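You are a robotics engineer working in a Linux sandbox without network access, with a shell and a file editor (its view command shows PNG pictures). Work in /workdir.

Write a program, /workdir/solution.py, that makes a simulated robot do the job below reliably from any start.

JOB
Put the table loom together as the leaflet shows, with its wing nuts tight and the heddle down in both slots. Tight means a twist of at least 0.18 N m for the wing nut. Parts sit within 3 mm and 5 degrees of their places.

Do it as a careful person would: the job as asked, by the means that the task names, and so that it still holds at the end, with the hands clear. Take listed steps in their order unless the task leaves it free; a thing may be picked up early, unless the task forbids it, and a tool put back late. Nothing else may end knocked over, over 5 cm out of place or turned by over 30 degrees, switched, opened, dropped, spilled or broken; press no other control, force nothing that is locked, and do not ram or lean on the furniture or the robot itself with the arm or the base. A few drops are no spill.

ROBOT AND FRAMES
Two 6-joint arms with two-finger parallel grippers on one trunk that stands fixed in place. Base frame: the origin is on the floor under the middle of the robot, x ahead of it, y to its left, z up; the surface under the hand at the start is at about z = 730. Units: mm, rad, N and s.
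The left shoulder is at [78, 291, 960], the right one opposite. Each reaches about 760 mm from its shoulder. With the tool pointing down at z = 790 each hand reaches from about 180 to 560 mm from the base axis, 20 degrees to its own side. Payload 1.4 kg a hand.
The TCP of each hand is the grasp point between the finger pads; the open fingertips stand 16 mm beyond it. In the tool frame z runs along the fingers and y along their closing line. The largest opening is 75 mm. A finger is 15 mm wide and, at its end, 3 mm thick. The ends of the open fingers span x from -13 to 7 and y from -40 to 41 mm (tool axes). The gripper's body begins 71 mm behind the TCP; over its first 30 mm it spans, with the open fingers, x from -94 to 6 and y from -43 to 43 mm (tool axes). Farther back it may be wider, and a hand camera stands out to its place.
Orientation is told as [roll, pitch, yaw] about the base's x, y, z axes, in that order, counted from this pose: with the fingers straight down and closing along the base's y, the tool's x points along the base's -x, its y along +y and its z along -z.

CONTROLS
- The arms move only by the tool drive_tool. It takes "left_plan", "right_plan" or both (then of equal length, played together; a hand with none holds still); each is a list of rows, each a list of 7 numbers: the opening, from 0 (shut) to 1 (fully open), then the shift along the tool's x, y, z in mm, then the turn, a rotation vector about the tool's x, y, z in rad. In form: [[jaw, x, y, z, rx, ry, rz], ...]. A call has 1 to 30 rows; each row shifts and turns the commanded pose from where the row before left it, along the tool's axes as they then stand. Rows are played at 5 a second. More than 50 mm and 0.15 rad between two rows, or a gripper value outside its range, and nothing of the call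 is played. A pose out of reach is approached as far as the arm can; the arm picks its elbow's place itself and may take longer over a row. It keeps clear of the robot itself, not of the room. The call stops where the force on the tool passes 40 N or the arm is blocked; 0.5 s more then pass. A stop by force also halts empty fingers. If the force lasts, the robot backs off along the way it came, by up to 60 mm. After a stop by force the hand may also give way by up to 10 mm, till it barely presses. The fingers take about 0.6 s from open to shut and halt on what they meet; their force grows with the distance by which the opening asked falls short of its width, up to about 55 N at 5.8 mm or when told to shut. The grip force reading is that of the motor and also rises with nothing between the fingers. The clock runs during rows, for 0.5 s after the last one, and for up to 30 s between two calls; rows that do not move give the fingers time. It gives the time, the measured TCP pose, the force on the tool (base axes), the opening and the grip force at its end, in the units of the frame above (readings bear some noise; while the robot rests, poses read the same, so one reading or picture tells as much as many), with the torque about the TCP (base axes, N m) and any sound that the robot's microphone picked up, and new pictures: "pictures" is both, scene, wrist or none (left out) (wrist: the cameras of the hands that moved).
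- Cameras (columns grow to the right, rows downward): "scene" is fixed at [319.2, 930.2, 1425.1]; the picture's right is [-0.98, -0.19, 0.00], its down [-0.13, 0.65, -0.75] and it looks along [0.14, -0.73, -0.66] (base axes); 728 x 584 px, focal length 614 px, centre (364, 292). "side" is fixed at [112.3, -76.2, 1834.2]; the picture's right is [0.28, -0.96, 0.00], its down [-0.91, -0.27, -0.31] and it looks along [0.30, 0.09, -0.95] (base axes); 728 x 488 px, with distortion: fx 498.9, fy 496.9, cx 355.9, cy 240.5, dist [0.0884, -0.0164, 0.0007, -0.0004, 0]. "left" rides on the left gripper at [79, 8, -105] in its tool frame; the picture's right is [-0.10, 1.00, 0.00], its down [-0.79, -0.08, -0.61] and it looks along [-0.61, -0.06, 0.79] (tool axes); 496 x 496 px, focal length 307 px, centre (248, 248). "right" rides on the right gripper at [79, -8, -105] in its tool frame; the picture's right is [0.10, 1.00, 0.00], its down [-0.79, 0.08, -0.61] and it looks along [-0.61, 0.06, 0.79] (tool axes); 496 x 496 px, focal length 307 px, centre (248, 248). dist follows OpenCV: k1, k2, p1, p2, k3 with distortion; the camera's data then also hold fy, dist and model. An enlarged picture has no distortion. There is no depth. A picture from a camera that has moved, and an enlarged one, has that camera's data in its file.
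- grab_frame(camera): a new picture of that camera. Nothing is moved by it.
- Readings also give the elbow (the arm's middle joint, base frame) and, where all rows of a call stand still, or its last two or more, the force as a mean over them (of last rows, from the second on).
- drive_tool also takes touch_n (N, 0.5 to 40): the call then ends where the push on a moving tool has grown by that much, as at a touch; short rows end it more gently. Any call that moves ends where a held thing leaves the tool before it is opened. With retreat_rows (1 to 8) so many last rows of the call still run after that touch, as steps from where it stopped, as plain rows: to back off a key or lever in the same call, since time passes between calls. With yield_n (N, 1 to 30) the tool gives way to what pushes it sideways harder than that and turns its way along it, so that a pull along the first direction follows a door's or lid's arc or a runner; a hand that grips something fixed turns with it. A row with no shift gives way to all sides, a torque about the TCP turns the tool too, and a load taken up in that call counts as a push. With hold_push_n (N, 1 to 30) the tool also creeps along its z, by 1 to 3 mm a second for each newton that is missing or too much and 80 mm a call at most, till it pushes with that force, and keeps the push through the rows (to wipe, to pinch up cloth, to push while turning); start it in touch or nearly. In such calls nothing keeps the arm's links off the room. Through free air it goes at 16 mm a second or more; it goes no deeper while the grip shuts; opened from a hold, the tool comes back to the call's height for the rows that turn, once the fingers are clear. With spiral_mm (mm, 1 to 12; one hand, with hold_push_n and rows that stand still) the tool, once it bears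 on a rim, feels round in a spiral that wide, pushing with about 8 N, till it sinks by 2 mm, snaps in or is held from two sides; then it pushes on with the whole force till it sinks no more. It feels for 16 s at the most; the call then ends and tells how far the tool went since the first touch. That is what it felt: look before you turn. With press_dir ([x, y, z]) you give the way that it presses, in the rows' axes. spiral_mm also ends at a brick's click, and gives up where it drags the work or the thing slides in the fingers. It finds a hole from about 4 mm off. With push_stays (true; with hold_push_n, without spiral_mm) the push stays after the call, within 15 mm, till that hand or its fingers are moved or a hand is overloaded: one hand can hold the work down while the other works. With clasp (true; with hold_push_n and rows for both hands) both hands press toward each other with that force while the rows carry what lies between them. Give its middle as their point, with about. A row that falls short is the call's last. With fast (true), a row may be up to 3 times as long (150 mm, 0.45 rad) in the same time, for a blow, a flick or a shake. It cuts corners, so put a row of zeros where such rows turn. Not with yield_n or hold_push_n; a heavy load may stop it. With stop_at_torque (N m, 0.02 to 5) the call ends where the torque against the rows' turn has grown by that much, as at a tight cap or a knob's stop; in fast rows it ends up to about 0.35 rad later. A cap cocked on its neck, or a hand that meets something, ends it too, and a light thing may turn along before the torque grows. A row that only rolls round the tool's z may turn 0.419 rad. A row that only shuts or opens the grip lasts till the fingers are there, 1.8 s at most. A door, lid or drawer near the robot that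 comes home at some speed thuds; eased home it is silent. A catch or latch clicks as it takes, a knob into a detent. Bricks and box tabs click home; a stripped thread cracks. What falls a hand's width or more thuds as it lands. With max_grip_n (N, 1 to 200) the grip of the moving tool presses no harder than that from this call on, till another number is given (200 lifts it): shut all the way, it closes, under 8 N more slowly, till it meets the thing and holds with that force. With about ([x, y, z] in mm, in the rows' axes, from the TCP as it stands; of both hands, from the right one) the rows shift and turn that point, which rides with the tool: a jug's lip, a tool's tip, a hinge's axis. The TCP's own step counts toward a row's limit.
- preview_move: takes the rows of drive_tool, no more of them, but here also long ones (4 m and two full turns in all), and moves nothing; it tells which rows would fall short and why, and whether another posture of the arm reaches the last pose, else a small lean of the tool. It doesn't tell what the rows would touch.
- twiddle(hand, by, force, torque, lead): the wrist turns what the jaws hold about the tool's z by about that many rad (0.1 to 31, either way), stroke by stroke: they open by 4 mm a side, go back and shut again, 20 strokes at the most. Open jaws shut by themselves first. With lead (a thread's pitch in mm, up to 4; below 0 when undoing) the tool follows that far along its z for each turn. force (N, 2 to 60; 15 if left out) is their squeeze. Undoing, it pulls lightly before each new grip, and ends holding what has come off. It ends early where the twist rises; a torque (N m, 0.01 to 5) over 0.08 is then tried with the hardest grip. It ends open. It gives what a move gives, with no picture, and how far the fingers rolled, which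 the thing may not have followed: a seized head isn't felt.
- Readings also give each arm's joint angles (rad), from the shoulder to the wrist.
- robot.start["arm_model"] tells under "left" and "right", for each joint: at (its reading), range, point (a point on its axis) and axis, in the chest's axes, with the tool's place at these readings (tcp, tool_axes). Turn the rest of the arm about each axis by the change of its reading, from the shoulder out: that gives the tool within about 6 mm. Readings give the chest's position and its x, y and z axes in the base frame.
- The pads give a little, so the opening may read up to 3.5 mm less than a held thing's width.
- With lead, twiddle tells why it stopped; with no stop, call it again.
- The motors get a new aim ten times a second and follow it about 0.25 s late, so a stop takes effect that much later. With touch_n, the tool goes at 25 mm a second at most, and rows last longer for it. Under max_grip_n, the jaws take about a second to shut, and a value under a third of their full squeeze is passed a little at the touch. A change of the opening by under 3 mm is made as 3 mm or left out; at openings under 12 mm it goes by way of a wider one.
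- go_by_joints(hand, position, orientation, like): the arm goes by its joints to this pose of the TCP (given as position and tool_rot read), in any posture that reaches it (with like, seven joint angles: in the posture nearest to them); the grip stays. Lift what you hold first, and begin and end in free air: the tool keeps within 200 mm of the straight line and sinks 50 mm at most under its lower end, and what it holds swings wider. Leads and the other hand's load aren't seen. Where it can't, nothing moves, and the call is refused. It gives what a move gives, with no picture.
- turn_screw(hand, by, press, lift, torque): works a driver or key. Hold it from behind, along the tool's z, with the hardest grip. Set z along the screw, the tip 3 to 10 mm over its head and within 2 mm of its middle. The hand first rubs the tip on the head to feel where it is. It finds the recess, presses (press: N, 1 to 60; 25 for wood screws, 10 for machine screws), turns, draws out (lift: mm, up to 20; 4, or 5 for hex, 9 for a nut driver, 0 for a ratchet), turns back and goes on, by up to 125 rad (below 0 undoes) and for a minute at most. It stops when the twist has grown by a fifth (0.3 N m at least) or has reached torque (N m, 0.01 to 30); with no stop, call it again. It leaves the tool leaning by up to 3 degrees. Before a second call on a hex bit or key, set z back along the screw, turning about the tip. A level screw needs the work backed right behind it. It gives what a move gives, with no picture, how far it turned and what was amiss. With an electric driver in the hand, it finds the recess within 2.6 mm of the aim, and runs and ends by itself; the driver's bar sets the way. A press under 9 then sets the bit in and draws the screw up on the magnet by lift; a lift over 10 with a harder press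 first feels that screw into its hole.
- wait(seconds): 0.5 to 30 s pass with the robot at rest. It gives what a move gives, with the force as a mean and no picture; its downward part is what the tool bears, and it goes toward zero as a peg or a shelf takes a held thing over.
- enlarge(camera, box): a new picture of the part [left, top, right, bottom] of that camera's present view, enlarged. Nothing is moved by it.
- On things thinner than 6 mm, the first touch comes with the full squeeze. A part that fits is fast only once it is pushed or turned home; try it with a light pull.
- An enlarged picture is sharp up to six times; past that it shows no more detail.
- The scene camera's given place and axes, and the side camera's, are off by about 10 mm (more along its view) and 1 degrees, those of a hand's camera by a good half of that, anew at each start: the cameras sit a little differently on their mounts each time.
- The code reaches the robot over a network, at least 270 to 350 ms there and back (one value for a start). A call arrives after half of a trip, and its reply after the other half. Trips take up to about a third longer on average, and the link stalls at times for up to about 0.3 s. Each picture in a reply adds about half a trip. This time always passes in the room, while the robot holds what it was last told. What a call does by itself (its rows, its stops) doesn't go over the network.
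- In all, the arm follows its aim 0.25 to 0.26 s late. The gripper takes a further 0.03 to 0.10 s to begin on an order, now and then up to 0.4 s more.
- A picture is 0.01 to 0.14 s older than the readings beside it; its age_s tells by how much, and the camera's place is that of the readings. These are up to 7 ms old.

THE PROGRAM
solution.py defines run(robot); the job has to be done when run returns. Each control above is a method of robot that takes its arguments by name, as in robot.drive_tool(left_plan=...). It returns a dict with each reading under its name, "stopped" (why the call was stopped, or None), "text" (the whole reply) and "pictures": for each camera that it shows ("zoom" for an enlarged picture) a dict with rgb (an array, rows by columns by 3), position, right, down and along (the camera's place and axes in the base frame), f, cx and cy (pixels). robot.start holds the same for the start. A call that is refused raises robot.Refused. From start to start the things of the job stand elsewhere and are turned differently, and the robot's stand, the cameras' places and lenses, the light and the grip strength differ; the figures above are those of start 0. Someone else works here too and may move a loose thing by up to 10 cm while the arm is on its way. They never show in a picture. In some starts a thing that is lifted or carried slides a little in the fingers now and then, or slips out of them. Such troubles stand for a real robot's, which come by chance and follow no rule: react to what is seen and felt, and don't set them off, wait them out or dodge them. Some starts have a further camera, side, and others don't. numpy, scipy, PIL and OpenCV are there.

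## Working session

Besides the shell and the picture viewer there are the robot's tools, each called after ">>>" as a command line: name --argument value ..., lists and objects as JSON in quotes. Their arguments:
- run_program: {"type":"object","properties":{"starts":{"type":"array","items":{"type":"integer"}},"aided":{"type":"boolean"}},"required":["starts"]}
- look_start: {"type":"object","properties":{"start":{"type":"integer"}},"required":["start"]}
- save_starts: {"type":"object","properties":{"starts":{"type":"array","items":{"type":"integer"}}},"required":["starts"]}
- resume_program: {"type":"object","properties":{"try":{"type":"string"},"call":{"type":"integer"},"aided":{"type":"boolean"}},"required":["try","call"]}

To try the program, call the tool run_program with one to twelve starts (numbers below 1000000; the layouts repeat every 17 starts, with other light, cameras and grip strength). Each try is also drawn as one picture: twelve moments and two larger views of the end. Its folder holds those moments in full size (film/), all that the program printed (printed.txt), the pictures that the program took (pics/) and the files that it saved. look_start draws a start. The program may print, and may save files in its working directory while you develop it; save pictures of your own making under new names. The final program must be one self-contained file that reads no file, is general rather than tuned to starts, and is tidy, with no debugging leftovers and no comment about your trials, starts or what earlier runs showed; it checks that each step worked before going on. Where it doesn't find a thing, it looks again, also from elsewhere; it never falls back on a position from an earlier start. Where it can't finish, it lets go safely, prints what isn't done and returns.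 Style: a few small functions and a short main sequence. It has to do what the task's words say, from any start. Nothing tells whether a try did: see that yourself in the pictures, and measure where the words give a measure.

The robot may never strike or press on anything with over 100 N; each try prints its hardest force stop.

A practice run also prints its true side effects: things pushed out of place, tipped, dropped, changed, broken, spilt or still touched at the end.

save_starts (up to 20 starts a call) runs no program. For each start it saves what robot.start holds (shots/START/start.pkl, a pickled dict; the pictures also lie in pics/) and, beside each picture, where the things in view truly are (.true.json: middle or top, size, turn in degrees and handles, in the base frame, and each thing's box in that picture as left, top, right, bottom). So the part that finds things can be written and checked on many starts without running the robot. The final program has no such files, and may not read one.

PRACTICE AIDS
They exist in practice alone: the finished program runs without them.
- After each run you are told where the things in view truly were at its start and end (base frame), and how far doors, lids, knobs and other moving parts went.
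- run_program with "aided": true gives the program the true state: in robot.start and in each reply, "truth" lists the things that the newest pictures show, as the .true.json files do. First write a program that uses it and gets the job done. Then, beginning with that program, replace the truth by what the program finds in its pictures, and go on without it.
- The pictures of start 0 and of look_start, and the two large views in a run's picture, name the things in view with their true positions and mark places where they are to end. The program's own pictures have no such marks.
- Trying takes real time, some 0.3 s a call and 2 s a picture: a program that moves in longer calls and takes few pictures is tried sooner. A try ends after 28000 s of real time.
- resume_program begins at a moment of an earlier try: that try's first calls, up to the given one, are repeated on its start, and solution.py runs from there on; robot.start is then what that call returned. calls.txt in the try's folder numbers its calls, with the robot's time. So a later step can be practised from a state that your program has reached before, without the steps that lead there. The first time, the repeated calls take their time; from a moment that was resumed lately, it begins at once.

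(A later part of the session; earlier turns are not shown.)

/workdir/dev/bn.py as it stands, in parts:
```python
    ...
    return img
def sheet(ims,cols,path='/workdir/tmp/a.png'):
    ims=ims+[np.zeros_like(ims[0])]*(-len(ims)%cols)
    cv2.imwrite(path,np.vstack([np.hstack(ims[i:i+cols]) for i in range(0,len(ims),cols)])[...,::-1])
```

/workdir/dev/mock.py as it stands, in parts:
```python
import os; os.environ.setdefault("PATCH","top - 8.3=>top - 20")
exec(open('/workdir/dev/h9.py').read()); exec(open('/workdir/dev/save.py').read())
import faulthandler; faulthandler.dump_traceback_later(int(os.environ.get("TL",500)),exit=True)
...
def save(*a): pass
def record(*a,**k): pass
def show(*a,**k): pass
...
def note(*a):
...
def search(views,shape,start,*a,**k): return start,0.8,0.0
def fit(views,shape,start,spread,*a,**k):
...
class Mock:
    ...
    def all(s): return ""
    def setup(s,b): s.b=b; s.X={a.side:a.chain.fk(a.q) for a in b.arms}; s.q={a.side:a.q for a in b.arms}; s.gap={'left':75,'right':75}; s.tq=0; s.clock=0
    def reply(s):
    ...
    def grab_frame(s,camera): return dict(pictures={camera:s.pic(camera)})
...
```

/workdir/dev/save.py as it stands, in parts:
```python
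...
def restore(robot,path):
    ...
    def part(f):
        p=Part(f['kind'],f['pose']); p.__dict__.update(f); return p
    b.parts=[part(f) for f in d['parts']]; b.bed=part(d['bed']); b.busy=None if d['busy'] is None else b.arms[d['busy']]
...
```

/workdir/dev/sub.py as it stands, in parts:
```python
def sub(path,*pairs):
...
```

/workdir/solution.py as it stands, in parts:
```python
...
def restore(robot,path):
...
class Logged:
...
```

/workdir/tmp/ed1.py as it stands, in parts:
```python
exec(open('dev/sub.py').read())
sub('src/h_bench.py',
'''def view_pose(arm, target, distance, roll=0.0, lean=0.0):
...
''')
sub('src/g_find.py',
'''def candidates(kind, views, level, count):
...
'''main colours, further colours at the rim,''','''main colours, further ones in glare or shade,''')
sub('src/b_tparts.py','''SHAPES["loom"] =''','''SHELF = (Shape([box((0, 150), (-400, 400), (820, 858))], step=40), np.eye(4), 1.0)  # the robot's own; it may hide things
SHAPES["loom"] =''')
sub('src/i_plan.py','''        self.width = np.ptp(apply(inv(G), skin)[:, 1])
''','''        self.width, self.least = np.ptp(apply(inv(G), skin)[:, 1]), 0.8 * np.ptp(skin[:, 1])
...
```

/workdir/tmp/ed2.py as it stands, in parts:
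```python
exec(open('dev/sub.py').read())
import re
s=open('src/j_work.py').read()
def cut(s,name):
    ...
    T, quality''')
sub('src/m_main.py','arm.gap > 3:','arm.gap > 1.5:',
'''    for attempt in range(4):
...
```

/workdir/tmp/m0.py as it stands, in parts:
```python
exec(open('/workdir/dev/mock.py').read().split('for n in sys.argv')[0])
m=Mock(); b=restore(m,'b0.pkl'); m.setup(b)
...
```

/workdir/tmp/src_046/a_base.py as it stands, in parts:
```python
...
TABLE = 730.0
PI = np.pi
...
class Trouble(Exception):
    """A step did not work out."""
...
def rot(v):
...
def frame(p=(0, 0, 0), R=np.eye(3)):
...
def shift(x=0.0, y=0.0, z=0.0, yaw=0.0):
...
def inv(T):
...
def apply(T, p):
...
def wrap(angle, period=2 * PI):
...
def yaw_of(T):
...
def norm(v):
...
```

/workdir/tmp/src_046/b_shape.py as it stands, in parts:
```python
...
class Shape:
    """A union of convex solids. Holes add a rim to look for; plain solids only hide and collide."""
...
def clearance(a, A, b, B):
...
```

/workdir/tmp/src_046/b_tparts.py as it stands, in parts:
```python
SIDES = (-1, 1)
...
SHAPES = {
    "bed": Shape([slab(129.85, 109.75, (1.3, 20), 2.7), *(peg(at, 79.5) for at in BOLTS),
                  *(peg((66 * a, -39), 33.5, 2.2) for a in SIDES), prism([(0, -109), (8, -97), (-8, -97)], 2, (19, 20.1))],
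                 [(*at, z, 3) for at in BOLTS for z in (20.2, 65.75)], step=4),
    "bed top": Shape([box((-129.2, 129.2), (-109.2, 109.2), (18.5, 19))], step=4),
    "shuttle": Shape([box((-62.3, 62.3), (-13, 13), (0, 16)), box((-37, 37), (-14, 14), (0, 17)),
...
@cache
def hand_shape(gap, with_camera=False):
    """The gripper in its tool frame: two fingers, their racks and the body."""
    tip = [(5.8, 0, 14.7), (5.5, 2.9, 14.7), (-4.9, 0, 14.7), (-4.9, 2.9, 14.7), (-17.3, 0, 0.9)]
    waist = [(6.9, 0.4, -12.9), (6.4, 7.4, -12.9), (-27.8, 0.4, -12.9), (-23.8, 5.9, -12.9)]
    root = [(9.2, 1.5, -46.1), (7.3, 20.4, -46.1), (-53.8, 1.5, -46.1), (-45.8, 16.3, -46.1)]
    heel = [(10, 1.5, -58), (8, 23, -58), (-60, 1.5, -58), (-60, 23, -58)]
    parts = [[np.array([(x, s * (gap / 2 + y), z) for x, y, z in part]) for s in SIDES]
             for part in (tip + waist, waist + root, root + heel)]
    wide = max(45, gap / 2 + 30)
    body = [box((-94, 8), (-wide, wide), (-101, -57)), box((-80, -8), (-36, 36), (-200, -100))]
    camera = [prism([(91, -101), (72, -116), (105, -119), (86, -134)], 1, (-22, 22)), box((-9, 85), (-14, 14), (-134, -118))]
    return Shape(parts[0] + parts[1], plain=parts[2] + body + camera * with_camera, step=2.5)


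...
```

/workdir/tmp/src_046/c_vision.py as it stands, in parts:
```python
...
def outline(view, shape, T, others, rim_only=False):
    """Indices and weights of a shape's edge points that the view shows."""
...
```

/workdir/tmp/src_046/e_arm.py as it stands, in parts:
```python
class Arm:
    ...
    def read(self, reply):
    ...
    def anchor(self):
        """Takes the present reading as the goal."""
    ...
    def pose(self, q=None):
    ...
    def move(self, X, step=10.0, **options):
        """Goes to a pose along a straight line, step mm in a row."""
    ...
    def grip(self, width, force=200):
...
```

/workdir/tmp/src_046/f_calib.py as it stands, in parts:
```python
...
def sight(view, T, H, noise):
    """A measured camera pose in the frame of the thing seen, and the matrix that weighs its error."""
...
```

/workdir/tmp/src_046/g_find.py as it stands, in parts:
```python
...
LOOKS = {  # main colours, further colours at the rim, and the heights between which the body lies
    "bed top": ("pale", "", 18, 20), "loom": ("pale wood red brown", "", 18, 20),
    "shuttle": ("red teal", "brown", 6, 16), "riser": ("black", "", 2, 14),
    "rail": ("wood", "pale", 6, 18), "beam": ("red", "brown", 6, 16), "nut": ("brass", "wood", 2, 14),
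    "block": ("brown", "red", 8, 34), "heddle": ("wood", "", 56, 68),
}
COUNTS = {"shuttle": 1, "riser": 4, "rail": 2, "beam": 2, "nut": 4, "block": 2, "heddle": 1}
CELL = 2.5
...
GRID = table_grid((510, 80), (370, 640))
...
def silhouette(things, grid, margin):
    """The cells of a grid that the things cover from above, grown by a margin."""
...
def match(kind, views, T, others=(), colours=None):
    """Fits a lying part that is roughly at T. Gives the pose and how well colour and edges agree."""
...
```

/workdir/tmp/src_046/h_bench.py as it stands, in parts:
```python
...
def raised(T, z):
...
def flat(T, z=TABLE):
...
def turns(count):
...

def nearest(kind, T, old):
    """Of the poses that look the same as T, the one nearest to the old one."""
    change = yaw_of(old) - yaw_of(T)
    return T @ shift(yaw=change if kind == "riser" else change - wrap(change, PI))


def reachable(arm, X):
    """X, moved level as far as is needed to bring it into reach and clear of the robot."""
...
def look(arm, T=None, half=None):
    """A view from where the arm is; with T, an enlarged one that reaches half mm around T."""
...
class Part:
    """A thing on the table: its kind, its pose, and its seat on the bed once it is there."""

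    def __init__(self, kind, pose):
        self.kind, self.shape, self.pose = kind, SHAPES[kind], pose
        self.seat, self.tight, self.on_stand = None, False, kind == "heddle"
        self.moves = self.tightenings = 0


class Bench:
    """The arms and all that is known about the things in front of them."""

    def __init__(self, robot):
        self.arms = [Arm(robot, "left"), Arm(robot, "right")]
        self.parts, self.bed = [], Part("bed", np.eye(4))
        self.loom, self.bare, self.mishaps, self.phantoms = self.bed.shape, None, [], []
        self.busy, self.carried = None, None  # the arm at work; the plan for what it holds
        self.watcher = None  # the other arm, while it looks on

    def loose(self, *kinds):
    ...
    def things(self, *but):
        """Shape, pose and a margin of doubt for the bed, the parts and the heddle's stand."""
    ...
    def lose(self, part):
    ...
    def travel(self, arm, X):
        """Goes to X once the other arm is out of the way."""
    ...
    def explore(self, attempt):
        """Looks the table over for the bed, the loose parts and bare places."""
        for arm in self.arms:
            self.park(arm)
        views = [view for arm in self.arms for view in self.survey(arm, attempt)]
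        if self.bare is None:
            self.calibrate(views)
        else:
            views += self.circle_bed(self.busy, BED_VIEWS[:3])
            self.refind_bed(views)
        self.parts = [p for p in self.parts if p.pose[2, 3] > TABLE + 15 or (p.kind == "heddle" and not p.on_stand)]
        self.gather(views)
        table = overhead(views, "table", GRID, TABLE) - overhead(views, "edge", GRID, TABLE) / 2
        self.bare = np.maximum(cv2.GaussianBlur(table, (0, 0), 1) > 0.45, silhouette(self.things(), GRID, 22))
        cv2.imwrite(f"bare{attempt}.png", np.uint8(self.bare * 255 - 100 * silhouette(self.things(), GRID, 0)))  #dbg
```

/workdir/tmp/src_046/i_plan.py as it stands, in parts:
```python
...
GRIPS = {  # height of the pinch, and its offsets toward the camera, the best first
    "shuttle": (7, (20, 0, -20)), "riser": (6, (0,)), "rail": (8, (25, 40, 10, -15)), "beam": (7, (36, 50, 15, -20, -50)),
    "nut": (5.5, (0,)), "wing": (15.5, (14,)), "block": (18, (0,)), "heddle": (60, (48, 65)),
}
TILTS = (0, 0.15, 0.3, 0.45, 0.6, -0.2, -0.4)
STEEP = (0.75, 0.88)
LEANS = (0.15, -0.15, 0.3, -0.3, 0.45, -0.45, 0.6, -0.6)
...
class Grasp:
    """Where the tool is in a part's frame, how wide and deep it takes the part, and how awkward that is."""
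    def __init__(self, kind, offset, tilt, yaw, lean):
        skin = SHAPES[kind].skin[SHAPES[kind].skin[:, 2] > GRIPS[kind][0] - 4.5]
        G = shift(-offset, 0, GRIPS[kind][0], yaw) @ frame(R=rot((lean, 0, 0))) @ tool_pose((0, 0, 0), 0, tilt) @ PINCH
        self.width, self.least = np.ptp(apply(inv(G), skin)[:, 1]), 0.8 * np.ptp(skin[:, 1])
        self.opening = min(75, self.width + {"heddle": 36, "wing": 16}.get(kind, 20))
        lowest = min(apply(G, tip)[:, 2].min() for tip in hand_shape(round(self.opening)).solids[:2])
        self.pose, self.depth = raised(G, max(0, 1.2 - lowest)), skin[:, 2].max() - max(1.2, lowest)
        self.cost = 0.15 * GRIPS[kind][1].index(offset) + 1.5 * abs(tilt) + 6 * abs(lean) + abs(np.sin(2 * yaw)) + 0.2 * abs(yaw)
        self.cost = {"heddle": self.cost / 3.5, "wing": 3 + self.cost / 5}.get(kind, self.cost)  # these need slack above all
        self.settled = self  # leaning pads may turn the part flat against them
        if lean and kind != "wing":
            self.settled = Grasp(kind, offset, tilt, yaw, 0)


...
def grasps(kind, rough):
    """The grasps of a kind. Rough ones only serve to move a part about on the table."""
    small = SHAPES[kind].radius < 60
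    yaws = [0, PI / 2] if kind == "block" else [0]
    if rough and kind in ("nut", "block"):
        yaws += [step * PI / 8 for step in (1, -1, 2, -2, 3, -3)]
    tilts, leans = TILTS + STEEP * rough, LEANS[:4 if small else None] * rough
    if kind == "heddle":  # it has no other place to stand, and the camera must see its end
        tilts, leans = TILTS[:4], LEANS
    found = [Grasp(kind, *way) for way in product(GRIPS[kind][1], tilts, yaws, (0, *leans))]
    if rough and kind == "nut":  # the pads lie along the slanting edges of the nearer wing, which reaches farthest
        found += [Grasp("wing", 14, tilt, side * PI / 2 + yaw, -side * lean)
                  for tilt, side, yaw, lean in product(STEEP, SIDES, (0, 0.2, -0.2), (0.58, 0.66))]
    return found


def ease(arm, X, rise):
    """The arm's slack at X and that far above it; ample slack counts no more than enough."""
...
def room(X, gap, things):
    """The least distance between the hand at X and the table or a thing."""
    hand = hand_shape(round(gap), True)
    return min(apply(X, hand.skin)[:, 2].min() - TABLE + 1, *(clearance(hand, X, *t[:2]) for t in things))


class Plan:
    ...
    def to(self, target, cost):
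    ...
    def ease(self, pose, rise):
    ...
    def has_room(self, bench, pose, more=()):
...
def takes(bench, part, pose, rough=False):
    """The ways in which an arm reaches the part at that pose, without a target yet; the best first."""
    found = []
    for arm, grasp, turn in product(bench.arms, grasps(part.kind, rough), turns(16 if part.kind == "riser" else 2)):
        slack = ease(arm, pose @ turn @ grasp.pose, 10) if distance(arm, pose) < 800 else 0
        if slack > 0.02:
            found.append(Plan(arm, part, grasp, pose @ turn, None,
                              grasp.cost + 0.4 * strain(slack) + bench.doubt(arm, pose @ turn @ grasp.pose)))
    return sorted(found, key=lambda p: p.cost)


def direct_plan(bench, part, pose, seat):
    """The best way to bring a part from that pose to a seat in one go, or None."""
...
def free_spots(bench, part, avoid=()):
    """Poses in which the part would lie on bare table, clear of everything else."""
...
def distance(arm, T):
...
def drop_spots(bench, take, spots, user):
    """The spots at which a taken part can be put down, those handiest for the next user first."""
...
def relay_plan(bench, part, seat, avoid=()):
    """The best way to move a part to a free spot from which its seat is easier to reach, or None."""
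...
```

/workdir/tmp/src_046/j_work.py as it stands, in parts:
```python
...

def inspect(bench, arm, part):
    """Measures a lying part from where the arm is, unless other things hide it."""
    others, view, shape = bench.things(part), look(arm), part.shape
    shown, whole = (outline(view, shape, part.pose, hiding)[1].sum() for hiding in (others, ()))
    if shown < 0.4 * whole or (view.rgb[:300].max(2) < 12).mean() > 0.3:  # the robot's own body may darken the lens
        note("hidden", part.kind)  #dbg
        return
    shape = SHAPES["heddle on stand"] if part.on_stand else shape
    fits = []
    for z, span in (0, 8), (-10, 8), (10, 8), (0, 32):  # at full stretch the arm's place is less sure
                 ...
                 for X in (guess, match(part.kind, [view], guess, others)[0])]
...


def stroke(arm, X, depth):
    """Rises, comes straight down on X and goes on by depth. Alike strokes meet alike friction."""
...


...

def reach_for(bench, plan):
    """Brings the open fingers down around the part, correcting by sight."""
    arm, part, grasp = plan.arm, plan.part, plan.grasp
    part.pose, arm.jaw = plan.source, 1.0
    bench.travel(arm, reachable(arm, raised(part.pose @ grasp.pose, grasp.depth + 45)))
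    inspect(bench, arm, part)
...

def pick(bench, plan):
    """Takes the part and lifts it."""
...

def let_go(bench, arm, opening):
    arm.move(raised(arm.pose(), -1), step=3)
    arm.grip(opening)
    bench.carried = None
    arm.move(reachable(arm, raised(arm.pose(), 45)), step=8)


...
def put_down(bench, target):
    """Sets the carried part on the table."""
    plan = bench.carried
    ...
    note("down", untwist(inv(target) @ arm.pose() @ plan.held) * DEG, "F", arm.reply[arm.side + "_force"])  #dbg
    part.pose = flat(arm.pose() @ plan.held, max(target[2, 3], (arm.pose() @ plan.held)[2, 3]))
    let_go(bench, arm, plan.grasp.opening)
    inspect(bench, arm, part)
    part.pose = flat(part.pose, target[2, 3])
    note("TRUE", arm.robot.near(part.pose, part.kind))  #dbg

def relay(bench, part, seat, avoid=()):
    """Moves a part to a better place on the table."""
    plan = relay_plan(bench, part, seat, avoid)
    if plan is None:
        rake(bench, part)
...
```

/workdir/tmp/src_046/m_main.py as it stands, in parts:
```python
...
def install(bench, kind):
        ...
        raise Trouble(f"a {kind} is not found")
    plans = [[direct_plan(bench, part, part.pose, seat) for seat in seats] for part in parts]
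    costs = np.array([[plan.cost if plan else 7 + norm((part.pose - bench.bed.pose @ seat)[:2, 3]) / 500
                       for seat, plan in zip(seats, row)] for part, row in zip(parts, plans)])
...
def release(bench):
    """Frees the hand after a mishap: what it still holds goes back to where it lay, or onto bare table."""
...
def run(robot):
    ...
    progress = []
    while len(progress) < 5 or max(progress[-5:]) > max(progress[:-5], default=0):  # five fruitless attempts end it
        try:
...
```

View /workdir/tmp/m.png

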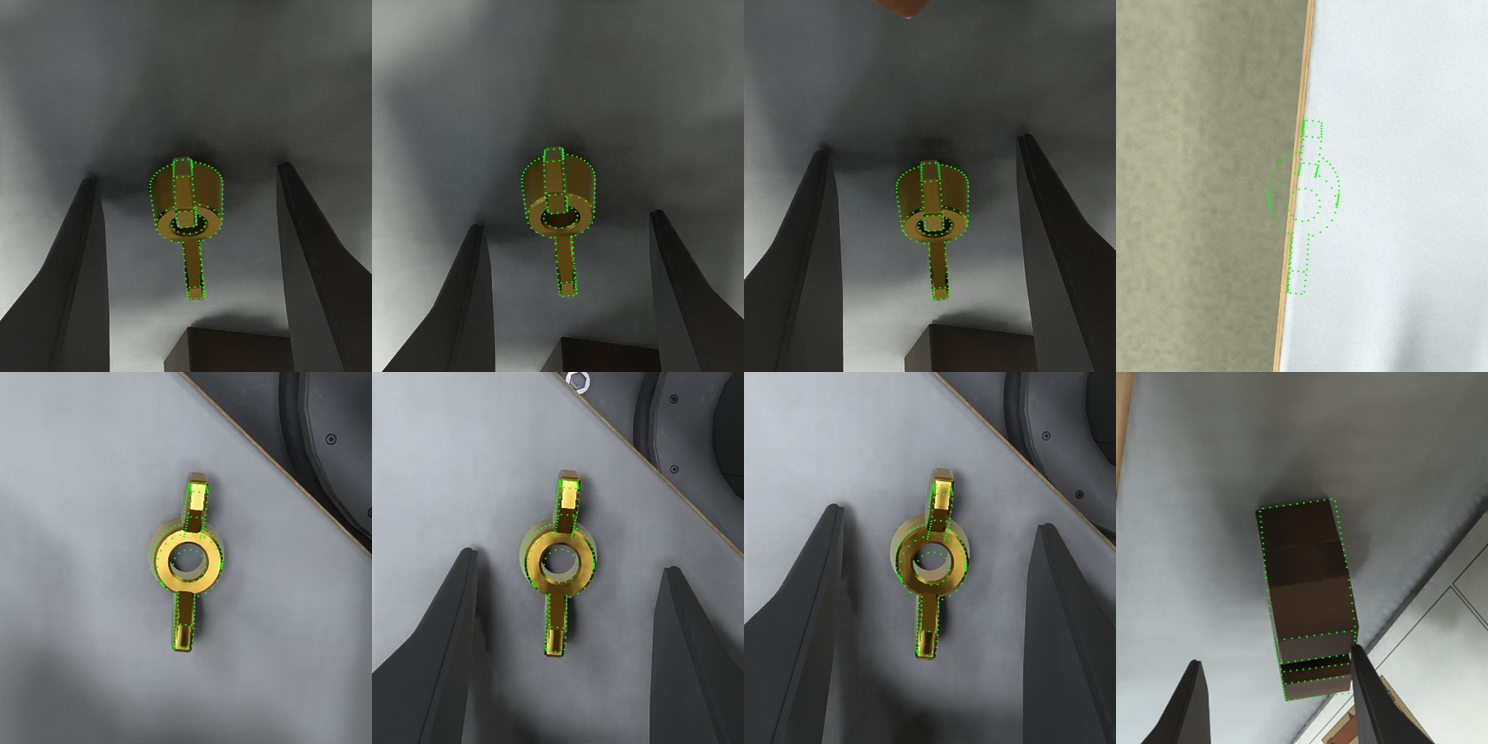

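```bash
cd /workdir; cat dev/sub.py; cat > tmp/e1.py <<'E'
exec(open('dev/sub.py').read())
sub('src/b_tparts.py','''

@cache
def hand_shape(''','''FALLS = {  # a part on its side: its roll and turn, its middle's height when upright, and the roll from which it drops back
    "shuttle": (PI / 2, 0, 8.5, 0.7), "rail": (PI / 2, 0, 8.9, 0.62), "beam": (PI / 2, 0, 8, 0.7),
    "riser": (PI / 2, PI / 2, 7, 0.7), "nut": (1.66, PI / 2, 12.5, 0.5), "block": (PI / 2, PI / 2, 16, 0.3),
}


def rolled(kind, roll=None):
    """The pose of a part that is rolled about its x axis, as it touches the ground; by default on its side."""
    side, turn, middle, _ = FALLS[kind]
    T = shift(yaw=turn) @ frame(R=rot((side if roll is None else roll, 0, 0))) @ shift(z=-middle)
    return shift(z=-apply(T, SHAPES[kind].skin)[:, 2].min()) @ T


SHAPES |= {"fallen " + kind: Shape([apply(rolled(kind), solid) for solid in SHAPES[kind].solids],
                                   step=min(3, SHAPES[kind].radius / 15)) for kind in FALLS}


@cache
def hand_shape(''')
sub('src/g_find.py','''COUNTS = {''','''LOOKS |= {"fallen " + kind: LOOKS[kind] for kind in FALLS}
COUNTS = {''')
sub('src/h_bench.py','''def nearest(kind, T, old):
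    """Of the poses that look the same as T, the one nearest to the old one."""
    change = yaw_of(old) - yaw_of(T)
    return T @ shift(yaw=change if kind == "riser" else change - wrap(change, PI))


''','',
'''    """A thing on the table: its kind, its pose, and its seat on the bed once it is there."""

    def __init__(self, kind, pose):
        self.kind, self.shape, self.pose = kind, SHAPES[kind], pose
        self.seat, self.tight, self.on_stand = None, False, kind == "heddle"
        self.moves = self.tightenings = 0
''','''    """A thing on the table: its kind, its pose, and its seat on the bed once it is there."""

    def __init__(self, kind, pose):
        self.kind, self.seat, self.tight, self.on_stand = kind, None, False, kind == "heddle"
        self.moves = self.tightenings = 0
        self.lay(kind, pose)

    def lay(self, form, pose):
        """Notes how the part lies. Its form is its kind, or else the fallen one of that kind."""
        self.form, self.shape, self.pose, self.fallen = form, SHAPES[form], pose, form != self.kind
        self.symmetry = 1 if self.fallen else 16 if form == "riser" else 2

    def update(self, T):
        """Of the poses that look the same as T, takes the one nearest to the old one."""
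        change = yaw_of(self.pose) - yaw_of(T)
        self.pose = flat(T, T[2, 3]) @ shift(yaw=change - wrap(change, 2 * PI / self.symmetry) * (self.form != "riser"))
''',
'''if p.pose[2, 3] > TABLE + 15 or (p.kind == "heddle" and not p.on_stand)]''','''if p.pose[2, 3] > TABLE + 15 or p.fallen or (p.kind == "heddle" and not p.on_stand)]''')
sub('src/i_plan.py','''"block": (18, (0,)), "heddle": (60, (48, 65)),
''','''"block": (18, (0,)), "heddle": (60, (48, 65)),
    "fallen shuttle": (20, (0, 25, -25)), "fallen rail": (19.5, (36, -36)), "fallen beam": (21, (0, 30, -30)),
    "fallen riser": (12, (0,)), "fallen nut": (5.5, (0,)), "fallen block": (11, (0,)),
''',
'''        lowest = min(apply(G, tip)[:, 2].min() for tip in hand_shape(round(self.opening)).solids[:2])
        self.pose, self.depth = raised(G, max(0, 1.2 - lowest)), skin[:, 2].max() - max(1.2, lowest)
''','''        wide, shut = ([apply(G, tip)[:, 2].min() for tip in hand_shape(round(gap)).solids[:2]] for gap in (self.opening, self.width))
        self.pose, self.depth = raised(G, max(0, 1.2 - min(wide))), skin[:, 2].max() - max(1.2, min(wide))
        self.dip = max(0, 1.2 - min(wide)) - max(0, 1.2 - min(shut))  # leaning fingers can go deeper as they close
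        self.bite = SHAPES[kind].solids[0][:, 2].max() - max(shut) - max(0, 1.2 - min(shut))
''',
'''        tilts, leans = TILTS[:4], LEANS
    found = [Grasp(kind, *way) for way in product(GRIPS[kind][1], tilts, yaws, (0, *leans))]
''','''        tilts, leans = TILTS[:4], LEANS
    elif "fallen" in kind:
        yaws, leans = [0, PI], ()
    found = [Grasp(kind, *way) for way in product(GRIPS[kind][1], tilts, yaws, (0, *leans))]
    found = [grasp for grasp in found if grasp.bite > 3]
''',
'''product(bench.arms, grasps(part.kind, rough), turns(16 if part.kind == "riser" else 2)):''','''product(bench.arms, grasps(part.form, rough), turns(part.symmetry)):''')
open('src/i_plan.py','w').write(open('src/i_plan.py').read().rstrip('\n')+'''
''') if False else None
s=open('src/i_plan.py').read().rstrip('\n')+'''


def righting_plan(bench, part):
    """The best way to put a fallen part down so that it drops onto its base, or else just at a handier spot, or None."""
    spots, (side, _, _, most) = free_spots(bench, part), FALLS[part.kind]
    ways = [take for take in takes(bench, part, part.pose, True) if take.has_room(bench, take.source)]
    for roll, take in product((0.7 * most, most, side), ways):
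        tipped = raised(rolled(part.kind, roll), 5 * (roll < side)) @ inv(rolled(part.kind))
        if room(raised(tipped, TABLE) @ take.grasp.pose, take.grasp.opening, ()) > 1:
            for T in drop_spots(bench, take, [spot @ tipped for spot in spots], take.arm):
                return take.to(T, 0)
    return None


'''
open('src/i_plan.py','w').write(s)
sub('src/i_plan.py','''    return min(apply(X, hand.skin)[:, 2].min() - TABLE + 1, *(clearance(hand, X, *t[:2]) for t in things))''',
'''    return min([apply(X, hand.skin)[:, 2].min() - TABLE + 1, *(clearance(hand, X, *t[:2]) for t in things)])''')
s=open('src/j_work.py').read()
a,b=s.index('def inspect('),s.index('def stroke(')
s=s[:a]+'''def spot(view, form, shape, guess, span, others):
    """Seeks a lying part within span mm of a guess, and of where its colour is. Gives pose, quality and score."""
    spread = (0.6 * span, 0.6 * span, 0.1 if shape is SHAPES["heddle"] else 4, 0.001, 0.001, 0.25)
    return max((search([view], shape, X, spread, (span, span, 0, 0, 0, 4 / shape.radius), None, others)
                for X in (guess, match(form, [view], guess, others)[0])), key=lambda r: r[2])


def inspect(bench, arm, part):
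    """Measures a lying part from where the arm is, unless other things hide it. A poor fit may mean that it has tipped."""
    others, view, shape = bench.things(part), look(arm), part.shape
    shown, whole = (outline(view, shape, part.pose, hiding)[1].sum() for hiding in (others, ()))
    if shown < 0.4 * whole or (view.rgb[:300].max(2) < 12).mean() > 0.3:  # the robot's own body may darken the lens
        note("hidden", part.kind)  #dbg
        return
    shape, fits = SHAPES["heddle on stand"] if part.on_stand else shape, []
    for z, span in (0, 8), (-10, 8), (10, 8), (0, 32):  # at full stretch the arm's place is less sure
        fits.append(spot(view, part.form, shape, raised(part.pose, z), span, others))
        T, quality, _ = max(fits, key=lambda r: r[2])
        if quality > (0.35 if distance(arm, part.pose) < 560 else 0.5):
            break
    small = shape.radius < 60
    close = look(arm, T, shape.radius + 15) if small else view

    def refined(shape, X):
        return fit([close], shape, X, (5, 5, 3, 0.001, 0.001, 0.25), None, others, (8, 6, 4, 3, 2, 2, 1.5)[0 if small else 4:])[:2]

    X, sharp = refined(shape, T) if small else (T, quality)
    note("inspect", part.form, (T - part.pose)[:3, 3], (X - part.pose)[:3, 3], 57.3 * wrap(yaw_of(X) - yaw_of(part.pose), PI), quality, sharp)  #dbg
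    show(close, [(shape, X)], others); record("inspect", bench, [view, close], kind=part.kind, form=part.form, pose=part.pose, result=X, quality=quality, sharp=sharp)  #dbg
    if sharp < 0.55 and part.kind in FALLS:
        form = part.kind if part.fallen else "fallen " + part.kind
        Y, rival = max((refined(SHAPES[form], spot(view, form, SHAPES[form], part.pose @ turn, 10, others)[0])
                        for turn in turns(8 if small else 2)), key=lambda r: r[1])
        note("rival", form, (Y - part.pose)[:3, 3], 57.3 * yaw_of(Y), rival)  #dbg
        if rival > max(0.42, sharp + 0.1):
            show(close, [(SHAPES[form], Y)], others)  #dbg
            part.lay(form, flat(Y, part.pose[2, 3]))
            raise Trouble(f"the {part.kind} has tipped over")
    if max(quality, sharp) < 0.3:
        bench.lose(part)
    part.update(X if sharp > 0.25 else T)


'''+s[b:]
a,b=s.index('def reach_for('),s.index('def pick(')
s=s[:a]+'''def hover(bench, plan):
    """Brings the open fingers to just above the part, correcting by sight. Gives the arm's lag there, in free air."""
    arm, part, grasp, lag = plan.arm, plan.part, plan.grasp, np.zeros(3)
    part.pose, arm.jaw = plan.source, 1.0
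    bench.travel(arm, reachable(arm, raised(part.pose @ grasp.pose, grasp.depth + 45)))
    inspect(bench, arm, part)
    arm.jaw = grasp.opening / 75
    for _ in range(3):
        stroke(arm, reachable(arm, frame(lag) @ raised(part.pose @ grasp.pose, grasp.depth + 18)), 8)
        lag = np.clip(lag + 0.8 * (arm.miss() - lag), -25, 25)
        inspect(bench, arm, part)
        note("hover", (part.pose @ grasp.pose - arm.pose())[:3, 3] + (0, 0, grasp.depth + 10), arm.miss(), "F", arm.reply[arm.side + "_force"])  #dbg
        if norm((part.pose @ grasp.pose - arm.pose())[:2, 3]) < 7:
            break
    return lag


def reach_for(bench, plan):
    """Brings the open fingers down around the part, correcting by sight."""
    arm, part, grasp = plan.arm, plan.part, plan.grasp
    aim = lag = hover(bench, plan)
    level = max(part.pose[2, 3], plan.source[2, 3] - 3)
    for _ in range(4):
        stroke(arm, frame(aim) @ raised(part.pose @ grasp.pose, grasp.depth), grasp.depth)
        short = (arm.pose() - part.pose @ grasp.pose)[2, 3] - 1.5  # the table may stop the fingertips early
        part.pose = raised(part.pose, np.clip(short, 0, max(0, level + 6 - part.pose[2, 3])) * (part.kind != "heddle"))
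        inspect(bench, arm, part)
        miss = (part.pose @ grasp.pose - arm.pose())[:3, 3]
        note("at grasp", miss, arm.miss(), "F", arm.reply[arm.side + "_force"])  #dbg
        if norm(miss[:2]) < 1.8 + part.shape.radius / 50 and abs(miss[2]) < 3:
            return
        aim = np.clip(aim + 0.8 * (arm.miss() - aim), lag - (8, 8, max(2, lag[2])), lag + (8, 8, 15))
    if norm(miss) > 6:
        raise Trouble(f"the hand does not get at the {part.kind}")


'''+s[b:]
open('src/j_work.py','w').write(s)
sub('src/j_work.py','''    reach_for(bench, plan)
''','''    reach_for(bench, plan)
    if grasp.dip > 1:
        arm.jaw = (grasp.width + 4) / 75
        arm.move(raised(arm.pose(arm.goal), -grasp.dip - 3), step=3)
''',
'''def let_go(bench, arm, opening):
    arm.move(raised(arm.pose(), -1), step=3)
    arm.grip(opening)
    bench.carried = None
    arm.move(reachable(arm, raised(arm.pose(), 45)), step=8)
''','''def let_go(bench, arm, opening, back=0):
    """Opens the fingers, draws them back along their length by so many mm, and lifts them."""
    arm.move(raised(arm.pose(), -1), step=3)
    arm.grip(opening)
    bench.carried = None
    if back:
        arm.move(reachable(arm, arm.pose() @ shift(z=-back)), step=4)
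    arm.move(reachable(arm, raised(arm.pose(), 45)), step=8)
''',
'''    """Sets the carried part on the table."""''','''    """Sets the carried part on the table. A fallen one that is tipped up there drops onto its base."""''',
'''    part.pose = flat(arm.pose() @ plan.held, max(target[2, 3], (arm.pose() @ plan.held)[2, 3]))
    let_go(bench, arm, plan.grasp.opening)
    inspect(bench, arm, part)
    part.pose = flat(part.pose, target[2, 3])
''','''    T, tipped = arm.pose() @ plan.held, target[2, 2] < 0.9
    part.pose, level = flat(T, max(target[2, 3], T[2, 3])), TABLE if tipped else target[2, 3]
    if tipped:
        part.lay(part.kind, flat(T @ rolled(part.kind)))
    let_go(bench, arm, plan.grasp.opening, 25 * tipped)
    inspect(bench, arm, part)
    part.pose = flat(part.pose, level)
''',
'''    """Moves a part to a better place on the table."""
    plan = relay_plan(bench, part, seat, avoid)
''','''    """Moves a part to a better place on the table, or sets a fallen one up."""
    plan = righting_plan(bench, part) if part.fallen else relay_plan(bench, part, seat, avoid)
''')
sub('src/m_main.py','''    plans = [[direct_plan(bench, part, part.pose, seat) for seat in seats] for part in parts]
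''','''    plans = [[None if part.fallen else direct_plan(bench, part, part.pose, seat) for seat in seats] for part in parts]
''',
'''    while len(progress) < 5 or max(progress[-5:]) > max(progress[:-5], default=0):  # five fruitless attempts end it''',
'''    while len(progress) < 7 or max(progress[-7:]) > max(progress[:-7], default=0):  # seven fruitless attempts end it''')
sub('dev/save.py',"p=Part(f['kind'],f['pose']); p.__dict__.update(f); return p","p=Part(f['kind'],f['pose']); p.__dict__.update(f); p.shape=SHAPES[p.form]; return p")
E
python tmp/e1.py; cat dev/mock.py; cat tmp/rake_main.py; cat dev/lib.py
```

```text
def sub(path,*pairs):
    s=open(path).read()
    for a,b in zip(pairs[::2],pairs[1::2]):
        assert s.count(a)==1,(path,a,s.count(a))
        s=s.replace(a,b)
    open(path,'w').write(s)
import os; os.environ.setdefault("PATCH","top - 8.3=>top - 20")
exec(open('/workdir/dev/h9.py').read()); exec(open('/workdir/dev/save.py').read())
import faulthandler; faulthandler.dump_traceback_later(int(os.environ.get("TL",500)),exit=True)
os.chdir('/workdir/tmp')
def save(*a): pass
def record(*a,**k): pass
def show(*a,**k): pass
def true_error(*a): pass
def note(*a):
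    if a[0] in os.environ.get('V','').split(','): print(*a)
IMG=np.random.RandomState(0).randint(100,110,(496,496,3)).astype(np.uint8)
class View0(View):
    def __init__(s,arm,p):
        s.arm,s.q,s.gap=arm,arm.q,arm.gap; s.rgb,s.f=IMG,307; s.centre=np.array([248,248.]); s.size=np.array([496,496]); s.n=0; s.update()
View=View0
def search(views,shape,start,*a,**k): return start,0.8,0.0
def fit(views,shape,start,spread,*a,**k):
    if shape is SHAPES['nut'] and spread[0]==0.4: return raised(start,-0.9),0.8,np.eye(6)
    return start,0.8,np.eye(6)
def match(kind,views,T,others=(),c=None): return T,0.8
class Mock:
    class Refused(Exception): pass
    n=0; rows=0
    def near(s,*a): return ''
    def all(s): return ""
    def setup(s,b): s.b=b; s.X={a.side:a.chain.fk(a.q) for a in b.arms}; s.q={a.side:a.q for a in b.arms}; s.gap={'left':75,'right':75}; s.tq=0; s.clock=0
    def reply(s):
        r=dict(stopped=None,text='',clock=s.clock)
        for k,X in s.X.items():
            X=s.b.arms[k=='right'].chain.fk(s.q[k])
            r[k+'_position']=X[:3,3]; r[k+'_tool_rot']=Rotation.from_matrix(X[:3,:3]@DOWN).as_euler('xyz'); r[k+'_finger_gap']=s.gap[k]; r[k+'_force']=[0,0,0]; r[k+'_wrist_torque']=[0,0,s.tq]
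        return r
    def drive_tool(s,left_plan=None,right_plan=None,fast=False,**o):
        s.n+=1; side='left' if left_plan else 'right'; rows=left_plan or right_plan; assert 1<=len(rows)<=30; s.rows+=len(rows)
        arm=s.b.arms[side=='right']
        for r in rows:
            assert all(type(v) is float for v in r) and 0<=r[0]<=1
            if norm(r[1:4])>50*(1+2*fast) or norm(r[4:])>0.15*(1+2*fast): print('ROW TOO LONG',norm(r[1:4]),norm(r[4:]),[f.function for f in pyinspect.stack()[1:7]])
            s.X[side]=s.X[side]@twist(np.array(r[1:])); q=arm.chain.ik(s.X[side]); s.q[side]=np.clip(s.q[side],q-0.9*Arm.FRICTION,q+0.9*Arm.FRICTION)
        q=arm.chain.ik(s.X[side])
        if arm.leeway(arm.pose(q))<-2: print('BODY',arm.leeway(arm.pose(q)),[f.function for f in pyinspect.stack()[1:7]])
        st=pyinspect.stack(0); fs=[f.function for f in st]; pl=next((f.frame.f_locals['plan'] for f in st if f.function=='pick'),s.b.carried)
        s.gap[side]=75*rows[-1][0] or (30 if 'wrench' in fs else 12.5 if pl is None else pl.grasp.settled.width)
        s.tq=s.tq+0.15 if 'wrench' in fs else 0
        return s.reply()
    def pic(s,side):
        C=s.b.arms[side=='right'].chain.fk(s.q[side])@s.b.arms[side=='right'].lens; s.n+=1
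        return dict(position=C[:3,3],right=C[:3,0],down=C[:3,1],along=C[:3,2])
    def grab_frame(s,camera): return dict(pictures={camera:s.pic(camera)})
    def enlarge(s,camera,box):
        assert 0<=box[0]<box[2]<=496 and 0<=box[1]<box[3]<=496,box
        return dict(pictures={'zoom':s.pic(camera)})
for n in sys.argv[1:]:
    t0=time.time(); m=Mock(); b=restore(m,n if n.endswith('pkl') else f'b{n}.pkl'); m.setup(b)
    for a in b.arms: a.read(m.reply()); a.anchor()
    try: assemble(b)
    except Trouble as t: print('TROUBLE',t); release(b)
    report(b); print(n,'calls',m.n,'rows',m.rows,round(time.time()-t0),'s',flush=True)


def run(robot):
    robot = Logged(robot)
    bench = Bench(robot)
    try:
        bench.explore(0)
        save(bench, f"bench{robot.n}.pkl")
        part = max(bench.loose("nut", "riser"), key=lambda p: min(distance(a, p.pose) for a in bench.arms))
        for _ in range(3):
            relay(bench, part, SEATS[part.kind][0][0])
            robot.grab_frame(camera="scene"); note("NOW", part.pose[:2, 3], robot.near(part.pose, part.kind))
            if distance(bench.arms[1], part.pose) < 560:
                break
    except Trouble as trouble:
        note("TROUBLE", trouble, "call", robot.n, robot.all())
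    robot.grab_frame(camera="scene"); note("END", robot.all())
import sys,glob,pickle,time,os; import inspect as pyinspect
sys.path.insert(0,'/workdir')
def _patch(t):
    for p in filter(None,os.environ.get('PATCH','').split(';;')): t=t.replace(*p.split('=>'))
    return t
for _f in sorted(glob.glob('/workdir/src/[a-y]_*.py')): exec(_patch(open(_f).read()))
from mont import mont
from scipy.spatial import cKDTree
np.set_printoptions(precision=2,suppress=True,linewidth=200)
class Fake:
    def __init__(s,start): s.start=start
def things(st):
    t=st['truth']; return t['things'] if isinstance(t,dict) else t
def load(path):
    D=pickle.load(open(path,'rb')); rb=Fake(D['start']); arms={s:Arm(rb,s) for s in('left','right')}; views=[]
    for l in D['log']:
        a=arms[l['side']]; a.q=a.chain.ik(camera_pose(l['pic'])@inv(a.lens)); a.gap=l['gap']; v=View(a,l['pic']); v.kind=l.get('kind'); views.append(v)
    return D,arms,views
def draw(view,items,others=(),scale=1):
    img=cv2.resize(view.rgb,None,fx=scale,fy=scale,interpolation=cv2.INTER_CUBIC)
    for k,(shape,T) in enumerate(items):
        i,w=outline(view,shape,T,[*others,*hand_of(view,shape)])
        for u in (view.project(apply(T,shape.points[i]))+0.5)*scale-0.5:
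            cv2.circle(img,tuple(np.rint(u*8).astype(int)),6,[(0,255,0),(255,0,255),(0,255,255)][k%3],-1,cv2.LINE_AA,3)
    return img
def refine(build,obs,free,rounds=4,fixed={},psig=1.5):
    P={k:v.default for k,v in pyinspect.signature(build).parameters.items()}; P.update(fixed)
    for rd in range(rounds):
        cache={}
        def shapes(kw):
            key=str(kw)
            if key not in cache:
                S=build(**{**P,**kw}); Ds=[]
                for k in free:
                    S2=build(**{**P,**kw,k:P[k]+0.02})
                    d,j=cKDTree(np.c_[S2.points,np.abs(S2.along)*3]).query(np.c_[S.points,np.abs(S.along)*3])
                    D=S2.points[j]-S.points; D-=S.along*(D*S.along).sum(1)[:,None]; D[norm(D)>0.1]=0
                    Ds.append(D/0.02)
                cache[key]=S,np.array(Ds)
            return cache[key]
        n=len(free); HH=np.eye(n)/psig**2; gg=np.zeros(n); qs=[]
        for o in obs:
            S,Ds=shapes(o.get('kw',{})); T0=o['T']; piv=o.get('pivot',T0); oth=o.get('others',())
            T,q,_=fit(o['views'],S,o.get('Tf',T0),o['sigma'],piv,oth,reaches=o.get('first',(8,6,4,3,2,1.5)) if rd==0 else (3,2,1.5))
            o['Tf']=T; o['S']=S; o['q']=q; qs.append(q)
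            H=np.zeros((6+n,6+n)); g=np.zeros(6+n); sg=np.array(o['sigma'],float)
            H[:6,:6]=np.diag(sg**-2); g[:6]=-H[:6,:6]@untwist(inv(piv)@T@inv(T0)@piv)
            for v in o['views']:
                i,w0=outline(v,S,T,[*oth,*hand_of(v,S)])
                if not len(i): continue
                u,nn,J=linearise(v,S,T,i,piv); J=(J*nn).sum(2).T; reach=3 if rd<rounds-2 else 1.5
                off,w=find_edges(v,u,nn,reach); w=w*w0/(1+(off/reach)**2)**2*o.get('w',1)
                Jp=np.stack([((v.project(apply(T,S.points[i]+0.01*D[i]))-u)*nn).sum(1)/0.01 for D in Ds],1)
                A=np.c_[J,Jp]; H+=(A.T*w)@A; g+=(A.T*w)@off
            K=np.linalg.solve(H[:6,:6],H[:6,6:]).T
            HH+=H[6:,6:]-K@H[:6,6:]; gg+=g[6:]-K@g[:6]
        d=np.linalg.solve(HH,gg)
        for k,x in zip(free,d): P[k]=round(float(P[k]+x),2)
    print('q',np.round(np.mean(qs),3),', '.join(f'{k}={P[k]}' for k in free))
    return P
```

```bash
cd /workdir; cat > tmp/topple_main.py <<'E'


def topple(bench, part, rng):
    spots = free_spots(bench, part)
    spots = [spots[i] for i in rng.permutation(len(spots))[:400]]
    ways = [t for t in takes(bench, part, part.pose, True) if t.grasp is t.grasp.settled and t.grasp.cost < 3 and t.has_room(bench, t.source)]
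    for height, roll, take, sign in product((0, 6, 12, 20), (1.57, 1.4, 1.25, 0.8)[:4 if part.kind == "block" else 3], ways, SIDES):
        R = frame(R=rot((sign * roll, 0, 0)))
        tipped = shift(z=height - apply(R, part.shape.skin)[:, 2].min()) @ R
        if room(raised(tipped, TABLE) @ take.grasp.pose, take.grasp.opening, ()) > 1:
            for S in spots:
                T = S @ tipped
                if 280 < distance(take.arm, T) < 560 and take.ease(T, 25) > 0.12 and take.has_room(bench, T):
                    plan = take.to(T, 0)
                    note("TOPPLE", part.kind, height, roll, T[:2, 3])
                    pick(bench, plan)
                    bench.travel(plan.arm, reachable(plan.arm, raised(T @ inv(plan.held), 25)))
                    stroke(plan.arm, raised(T @ inv(plan.held), 8), 8)
                    let_go(bench, plan.arm, plan.grasp.opening, 25)
                    part.pose = flat(T)
                    return T
    note("NO TOPPLE", part.kind)


def run(robot):
    robot = Logged(robot)
    bench = Bench(robot)
    rng = np.random.RandomState(int(robot.start["pictures"]["left"]["rgb"].sum()) % 100000)
    bench.explore(0)
    save(bench, f"bench{robot.n}.pkl")
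    places = []
    for kind in rng.permutation(list(FALLS))[:3]:
        try:
            part = min(bench.loose(kind), key=lambda p: min(abs(distance(a, p.pose) - 400) for a in bench.arms))
            T = topple(bench, part, rng)
            places += [(str(kind), T)] * (T is not None)
        except Trouble as trouble:
            note("TROUBLE", trouble, "call", robot.n)
            release(bench)
    bench.explore(1)
    save(bench, f"bench{robot.n}.pkl")
    robot.grab_frame(camera="scene"); note("TOPPLED", [t for t in robot.all().split(";") if not t.endswith("/0")])
    for kind, T in places:
        near = [p for p in bench.loose(kind) if norm((p.pose - T)[:2, 3]) < 60]
        note("CASE", kind, T[:2, 3], [p.pose[:2, 3] for p in near])
        for part in near[:1]:
            for step in range(4):
                try:
                    if part.fallen:
                        relay(bench, part, None)
                        if not part.fallen:
                            break
                    else:
                        hover(bench, next(t for t in takes(bench, part, part.pose, True) if t.has_room(bench, t.source)))
                        break
                except (Trouble, StopIteration) as trouble:
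                    note("TROUBLE", trouble, "call", robot.n)
                    release(bench)
                    if part not in bench.parts:
                        break
            robot.grab_frame(camera="scene"); note("RESULT", kind, part.form, [t for t in robot.all().split(";") if not t.endswith("/0")])
E
cat > tmp/mock_t.py <<'E'
import sys; args=sys.argv[1:]; sys.argv=sys.argv[:1]
exec(open('/workdir/dev/mock.py').read()); exec(open('/workdir/tmp/topple_main.py').read())
for n in args:
    m=Mock(); b=restore(m,f'b{n}.pkl'); m.setup(b)
    for a in b.arms: a.read(m.reply()); a.anchor()
    rng=np.random.RandomState(int(n))
    for kind in FALLS:
        t0=time.time()
        part=min(b.loose(kind), key=lambda p: min(abs(distance(a, p.pose) - 400) for a in b.arms))
        T=topple(b,part,rng); t1=time.time()
        if T is None: continue
        part.lay('fallen '+kind,flat(T)); out=[]
        for _ in range(3):
            p=righting_plan(b,part)
            out.append(None if p is None else (round(float(np.arccos(p.target[2,2])),2),round(p.grasp.cost,2)))
            relay(b,part,None)
            if not part.fallen: break
        print(n,kind,out,round(t1-t0),round(time.time()-t1),flush=True)
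E
V=TOPPLE,"NO TOPPLE" python tmp/mock_t.py 1 10 2>&1 | tail -40
```

```text
TOPPLE shuttle 20 1.25 [ 480. -460.]
1 shuttle [(1.08, np.float64(0.0))] 1 1
TOPPLE rail 20 1.25 [560. 520.]
1 rail [(0.95, np.float64(0.45))] 1 1
TOPPLE beam 20 1.25 [540. 560.]
1 beam [(1.08, np.float64(1.38))] 1 1
TOPPLE riser 20 1.25 [ 540. -380.]
1 riser [(1.08, np.float64(0.3))] 1 1
TOPPLE nut 6 1.25 [ 540. -420.]
1 nut [(0.0, np.float64(0.22)), (1.16, np.float64(0.3))] 1 2
TOPPLE block 0 1.57 [ 580. -420.]
1 block [(1.36, np.float64(1.53))] 2 1
NO TOPPLE shuttle
NO TOPPLE rail
TOPPLE beam 20 1.25 [500. 540.]
BODY -77.50504417106279 ['drive', '<genexpr>', 'follow', 'move', 'rake', 'relay']
BODY -36.27882655112472 ['drive', '<genexpr>', 'follow', 'move', 'rake', 'relay']
10 beam [None, None, None] 1 2
TOPPLE riser 20 1.25 [ 300. -540.]
10 riser [(1.08, np.float64(0.3))] 1 1
TOPPLE nut 6 1.25 [340. 560.]
10 nut [(1.31, np.float64(1.53))] 1 1
TOPPLE block 0 1.25 [ 540. -500.]
10 block [(1.36, np.float64(1.53))] 1 1
```

```bash
cd /workdir; cat > tmp/mock_t2.py <<'E'
import sys; args=sys.argv[1:]; sys.argv=sys.argv[:1]
exec(open('/workdir/dev/mock.py').read()); exec(open('/workdir/tmp/topple_main.py').read())
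m=Mock(); b=restore(m,f'b10.pkl'); m.setup(b)
for a in b.arms: a.read(m.reply()); a.anchor()
rng=np.random.RandomState(10)
for kind in ('shuttle','rail','beam'):
    part=min(b.loose(kind), key=lambda p: min(abs(distance(a, p.pose) - 400) for a in b.arms))
    T=topple(b,part,rng)
part.lay('fallen beam',flat(T)); print(57.3*yaw_of(T))
sp=free_spots(b,part); print(len(sp),np.unique([s[:2,3] for s in sp],axis=0).tolist())
tk=takes(b,part,part.pose,True); print(len(tk),sum(t.has_room(b,t.source) for t in tk))
cv2.imwrite('/workdir/tmp/a.png',cv2.resize(np.uint8(b.bare*255-100*silhouette(b.things(),GRID,0)),None,fx=1.5,fy=1.5))
E
python tmp/mock_t2.py | cut -c1-900
```

```text
0.0
9832 [[260.0, -400.0], [260.0, -380.0], [260.0, -360.0], [260.0, -340.0], [260.0, -320.0], [260.0, -300.0], [260.0, -280.0], [260.0, -260.0], [280.0, -560.0], [280.0, -540.0], [280.0, -520.0], [280.0, -500.0], [280.0, -480.0], [280.0, -460.0], [280.0, -440.0], [280.0, -420.0], [300.0, -560.0], [300.0, -540.0], [300.0, -520.0], [300.0, -500.0], [300.0, -480.0], [300.0, -460.0], [300.0, -440.0], [320.0, -560.0], [320.0, -540.0], [320.0, -520.0], [320.0, -500.0], [320.0, -480.0], [320.0, -460.0], [320.0, -440.0], [320.0, -420.0], [320.0, -400.0], [340.0, -560.0], [340.0, -540.0], [340.0, -520.0], [340.0, -500.0], [340.0, -480.0], [340.0, -460.0], [340.0, -440.0], [340.0, -420.0], [340.0, -400.0], [340.0, -380.0], [340.0, -360.0], [340.0, -320.0], [360.0, -560.0], [360.0, -540.0], [360.0, -520.0], [360.0, -500.0], [360.0, -480.0], [360.0, -460.0], [360.0, -440.0], [360.0, -420.0], [360.0, -4
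18 0
```

View /workdir/tmp/a.png

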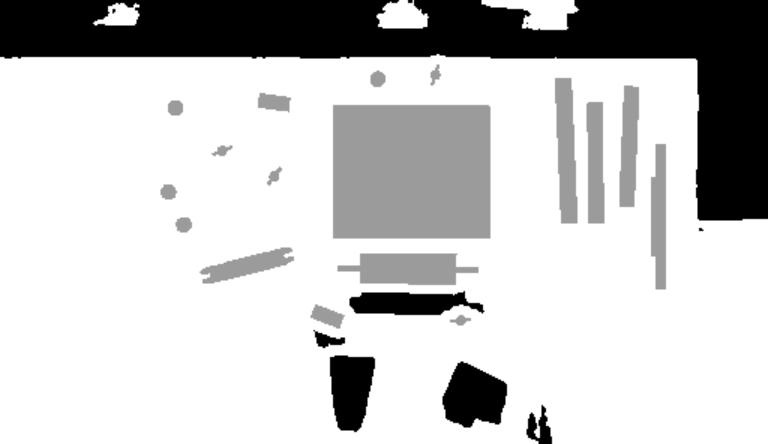

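```bash
cd /workdir; python - <<'E'
exec(open('dev/sub.py').read())
sub('src/i_plan.py','{"heddle": 36, "wing": 16}','{"heddle": 36, "wing": 16, "fallen beam": 24}')
sub('tmp/topple_main.py','[:400]','[:1500]','(0, 6, 12, 20), (1.57','(0, 6, 12, 20, 28), (1.57')
E
V=TOPPLE,"NO TOPPLE" python tmp/mock_t.py 10 3 2>&1 | tail -40; ./build.sh dev/save.py tmp/topple_main.py; python dev/lint.py | grep -v "unused local"
```

```text
NO TOPPLE shuttle
TOPPLE rail 28 1.25 [560. 500.]
10 rail [(0.95, np.float64(0.45))] 3 1
TOPPLE beam 20 1.25 [600. 320.]
10 beam [(0.87, np.float64(0.6))] 2 1
TOPPLE riser 20 1.25 [ 500. -560.]
10 riser [(1.08, np.float64(0.3))] 1 1
TOPPLE nut 6 1.25 [400. 560.]
10 nut [(1.31, np.float64(1.53))] 2 1
TOPPLE block 0 1.25 [ 520. -380.]
10 block [(0.0, np.float64(0.0)), (1.36, np.float64(0.6))] 2 2
Traceback (most recent call last):
  File "/workdir/tmp/mock_t.py", line 4, in <module>
    m=Mock(); b=restore(m,f'b{n}.pkl'); m.setup(b)
                ~~~~~~~^^^^^^^^^^^^^^^
  File "<string>", line 6, in restore
FileNotFoundError: [Errno 2] No such file or directory: 'b3.pkl'
unused top {'GRASP', 'restore'}
```

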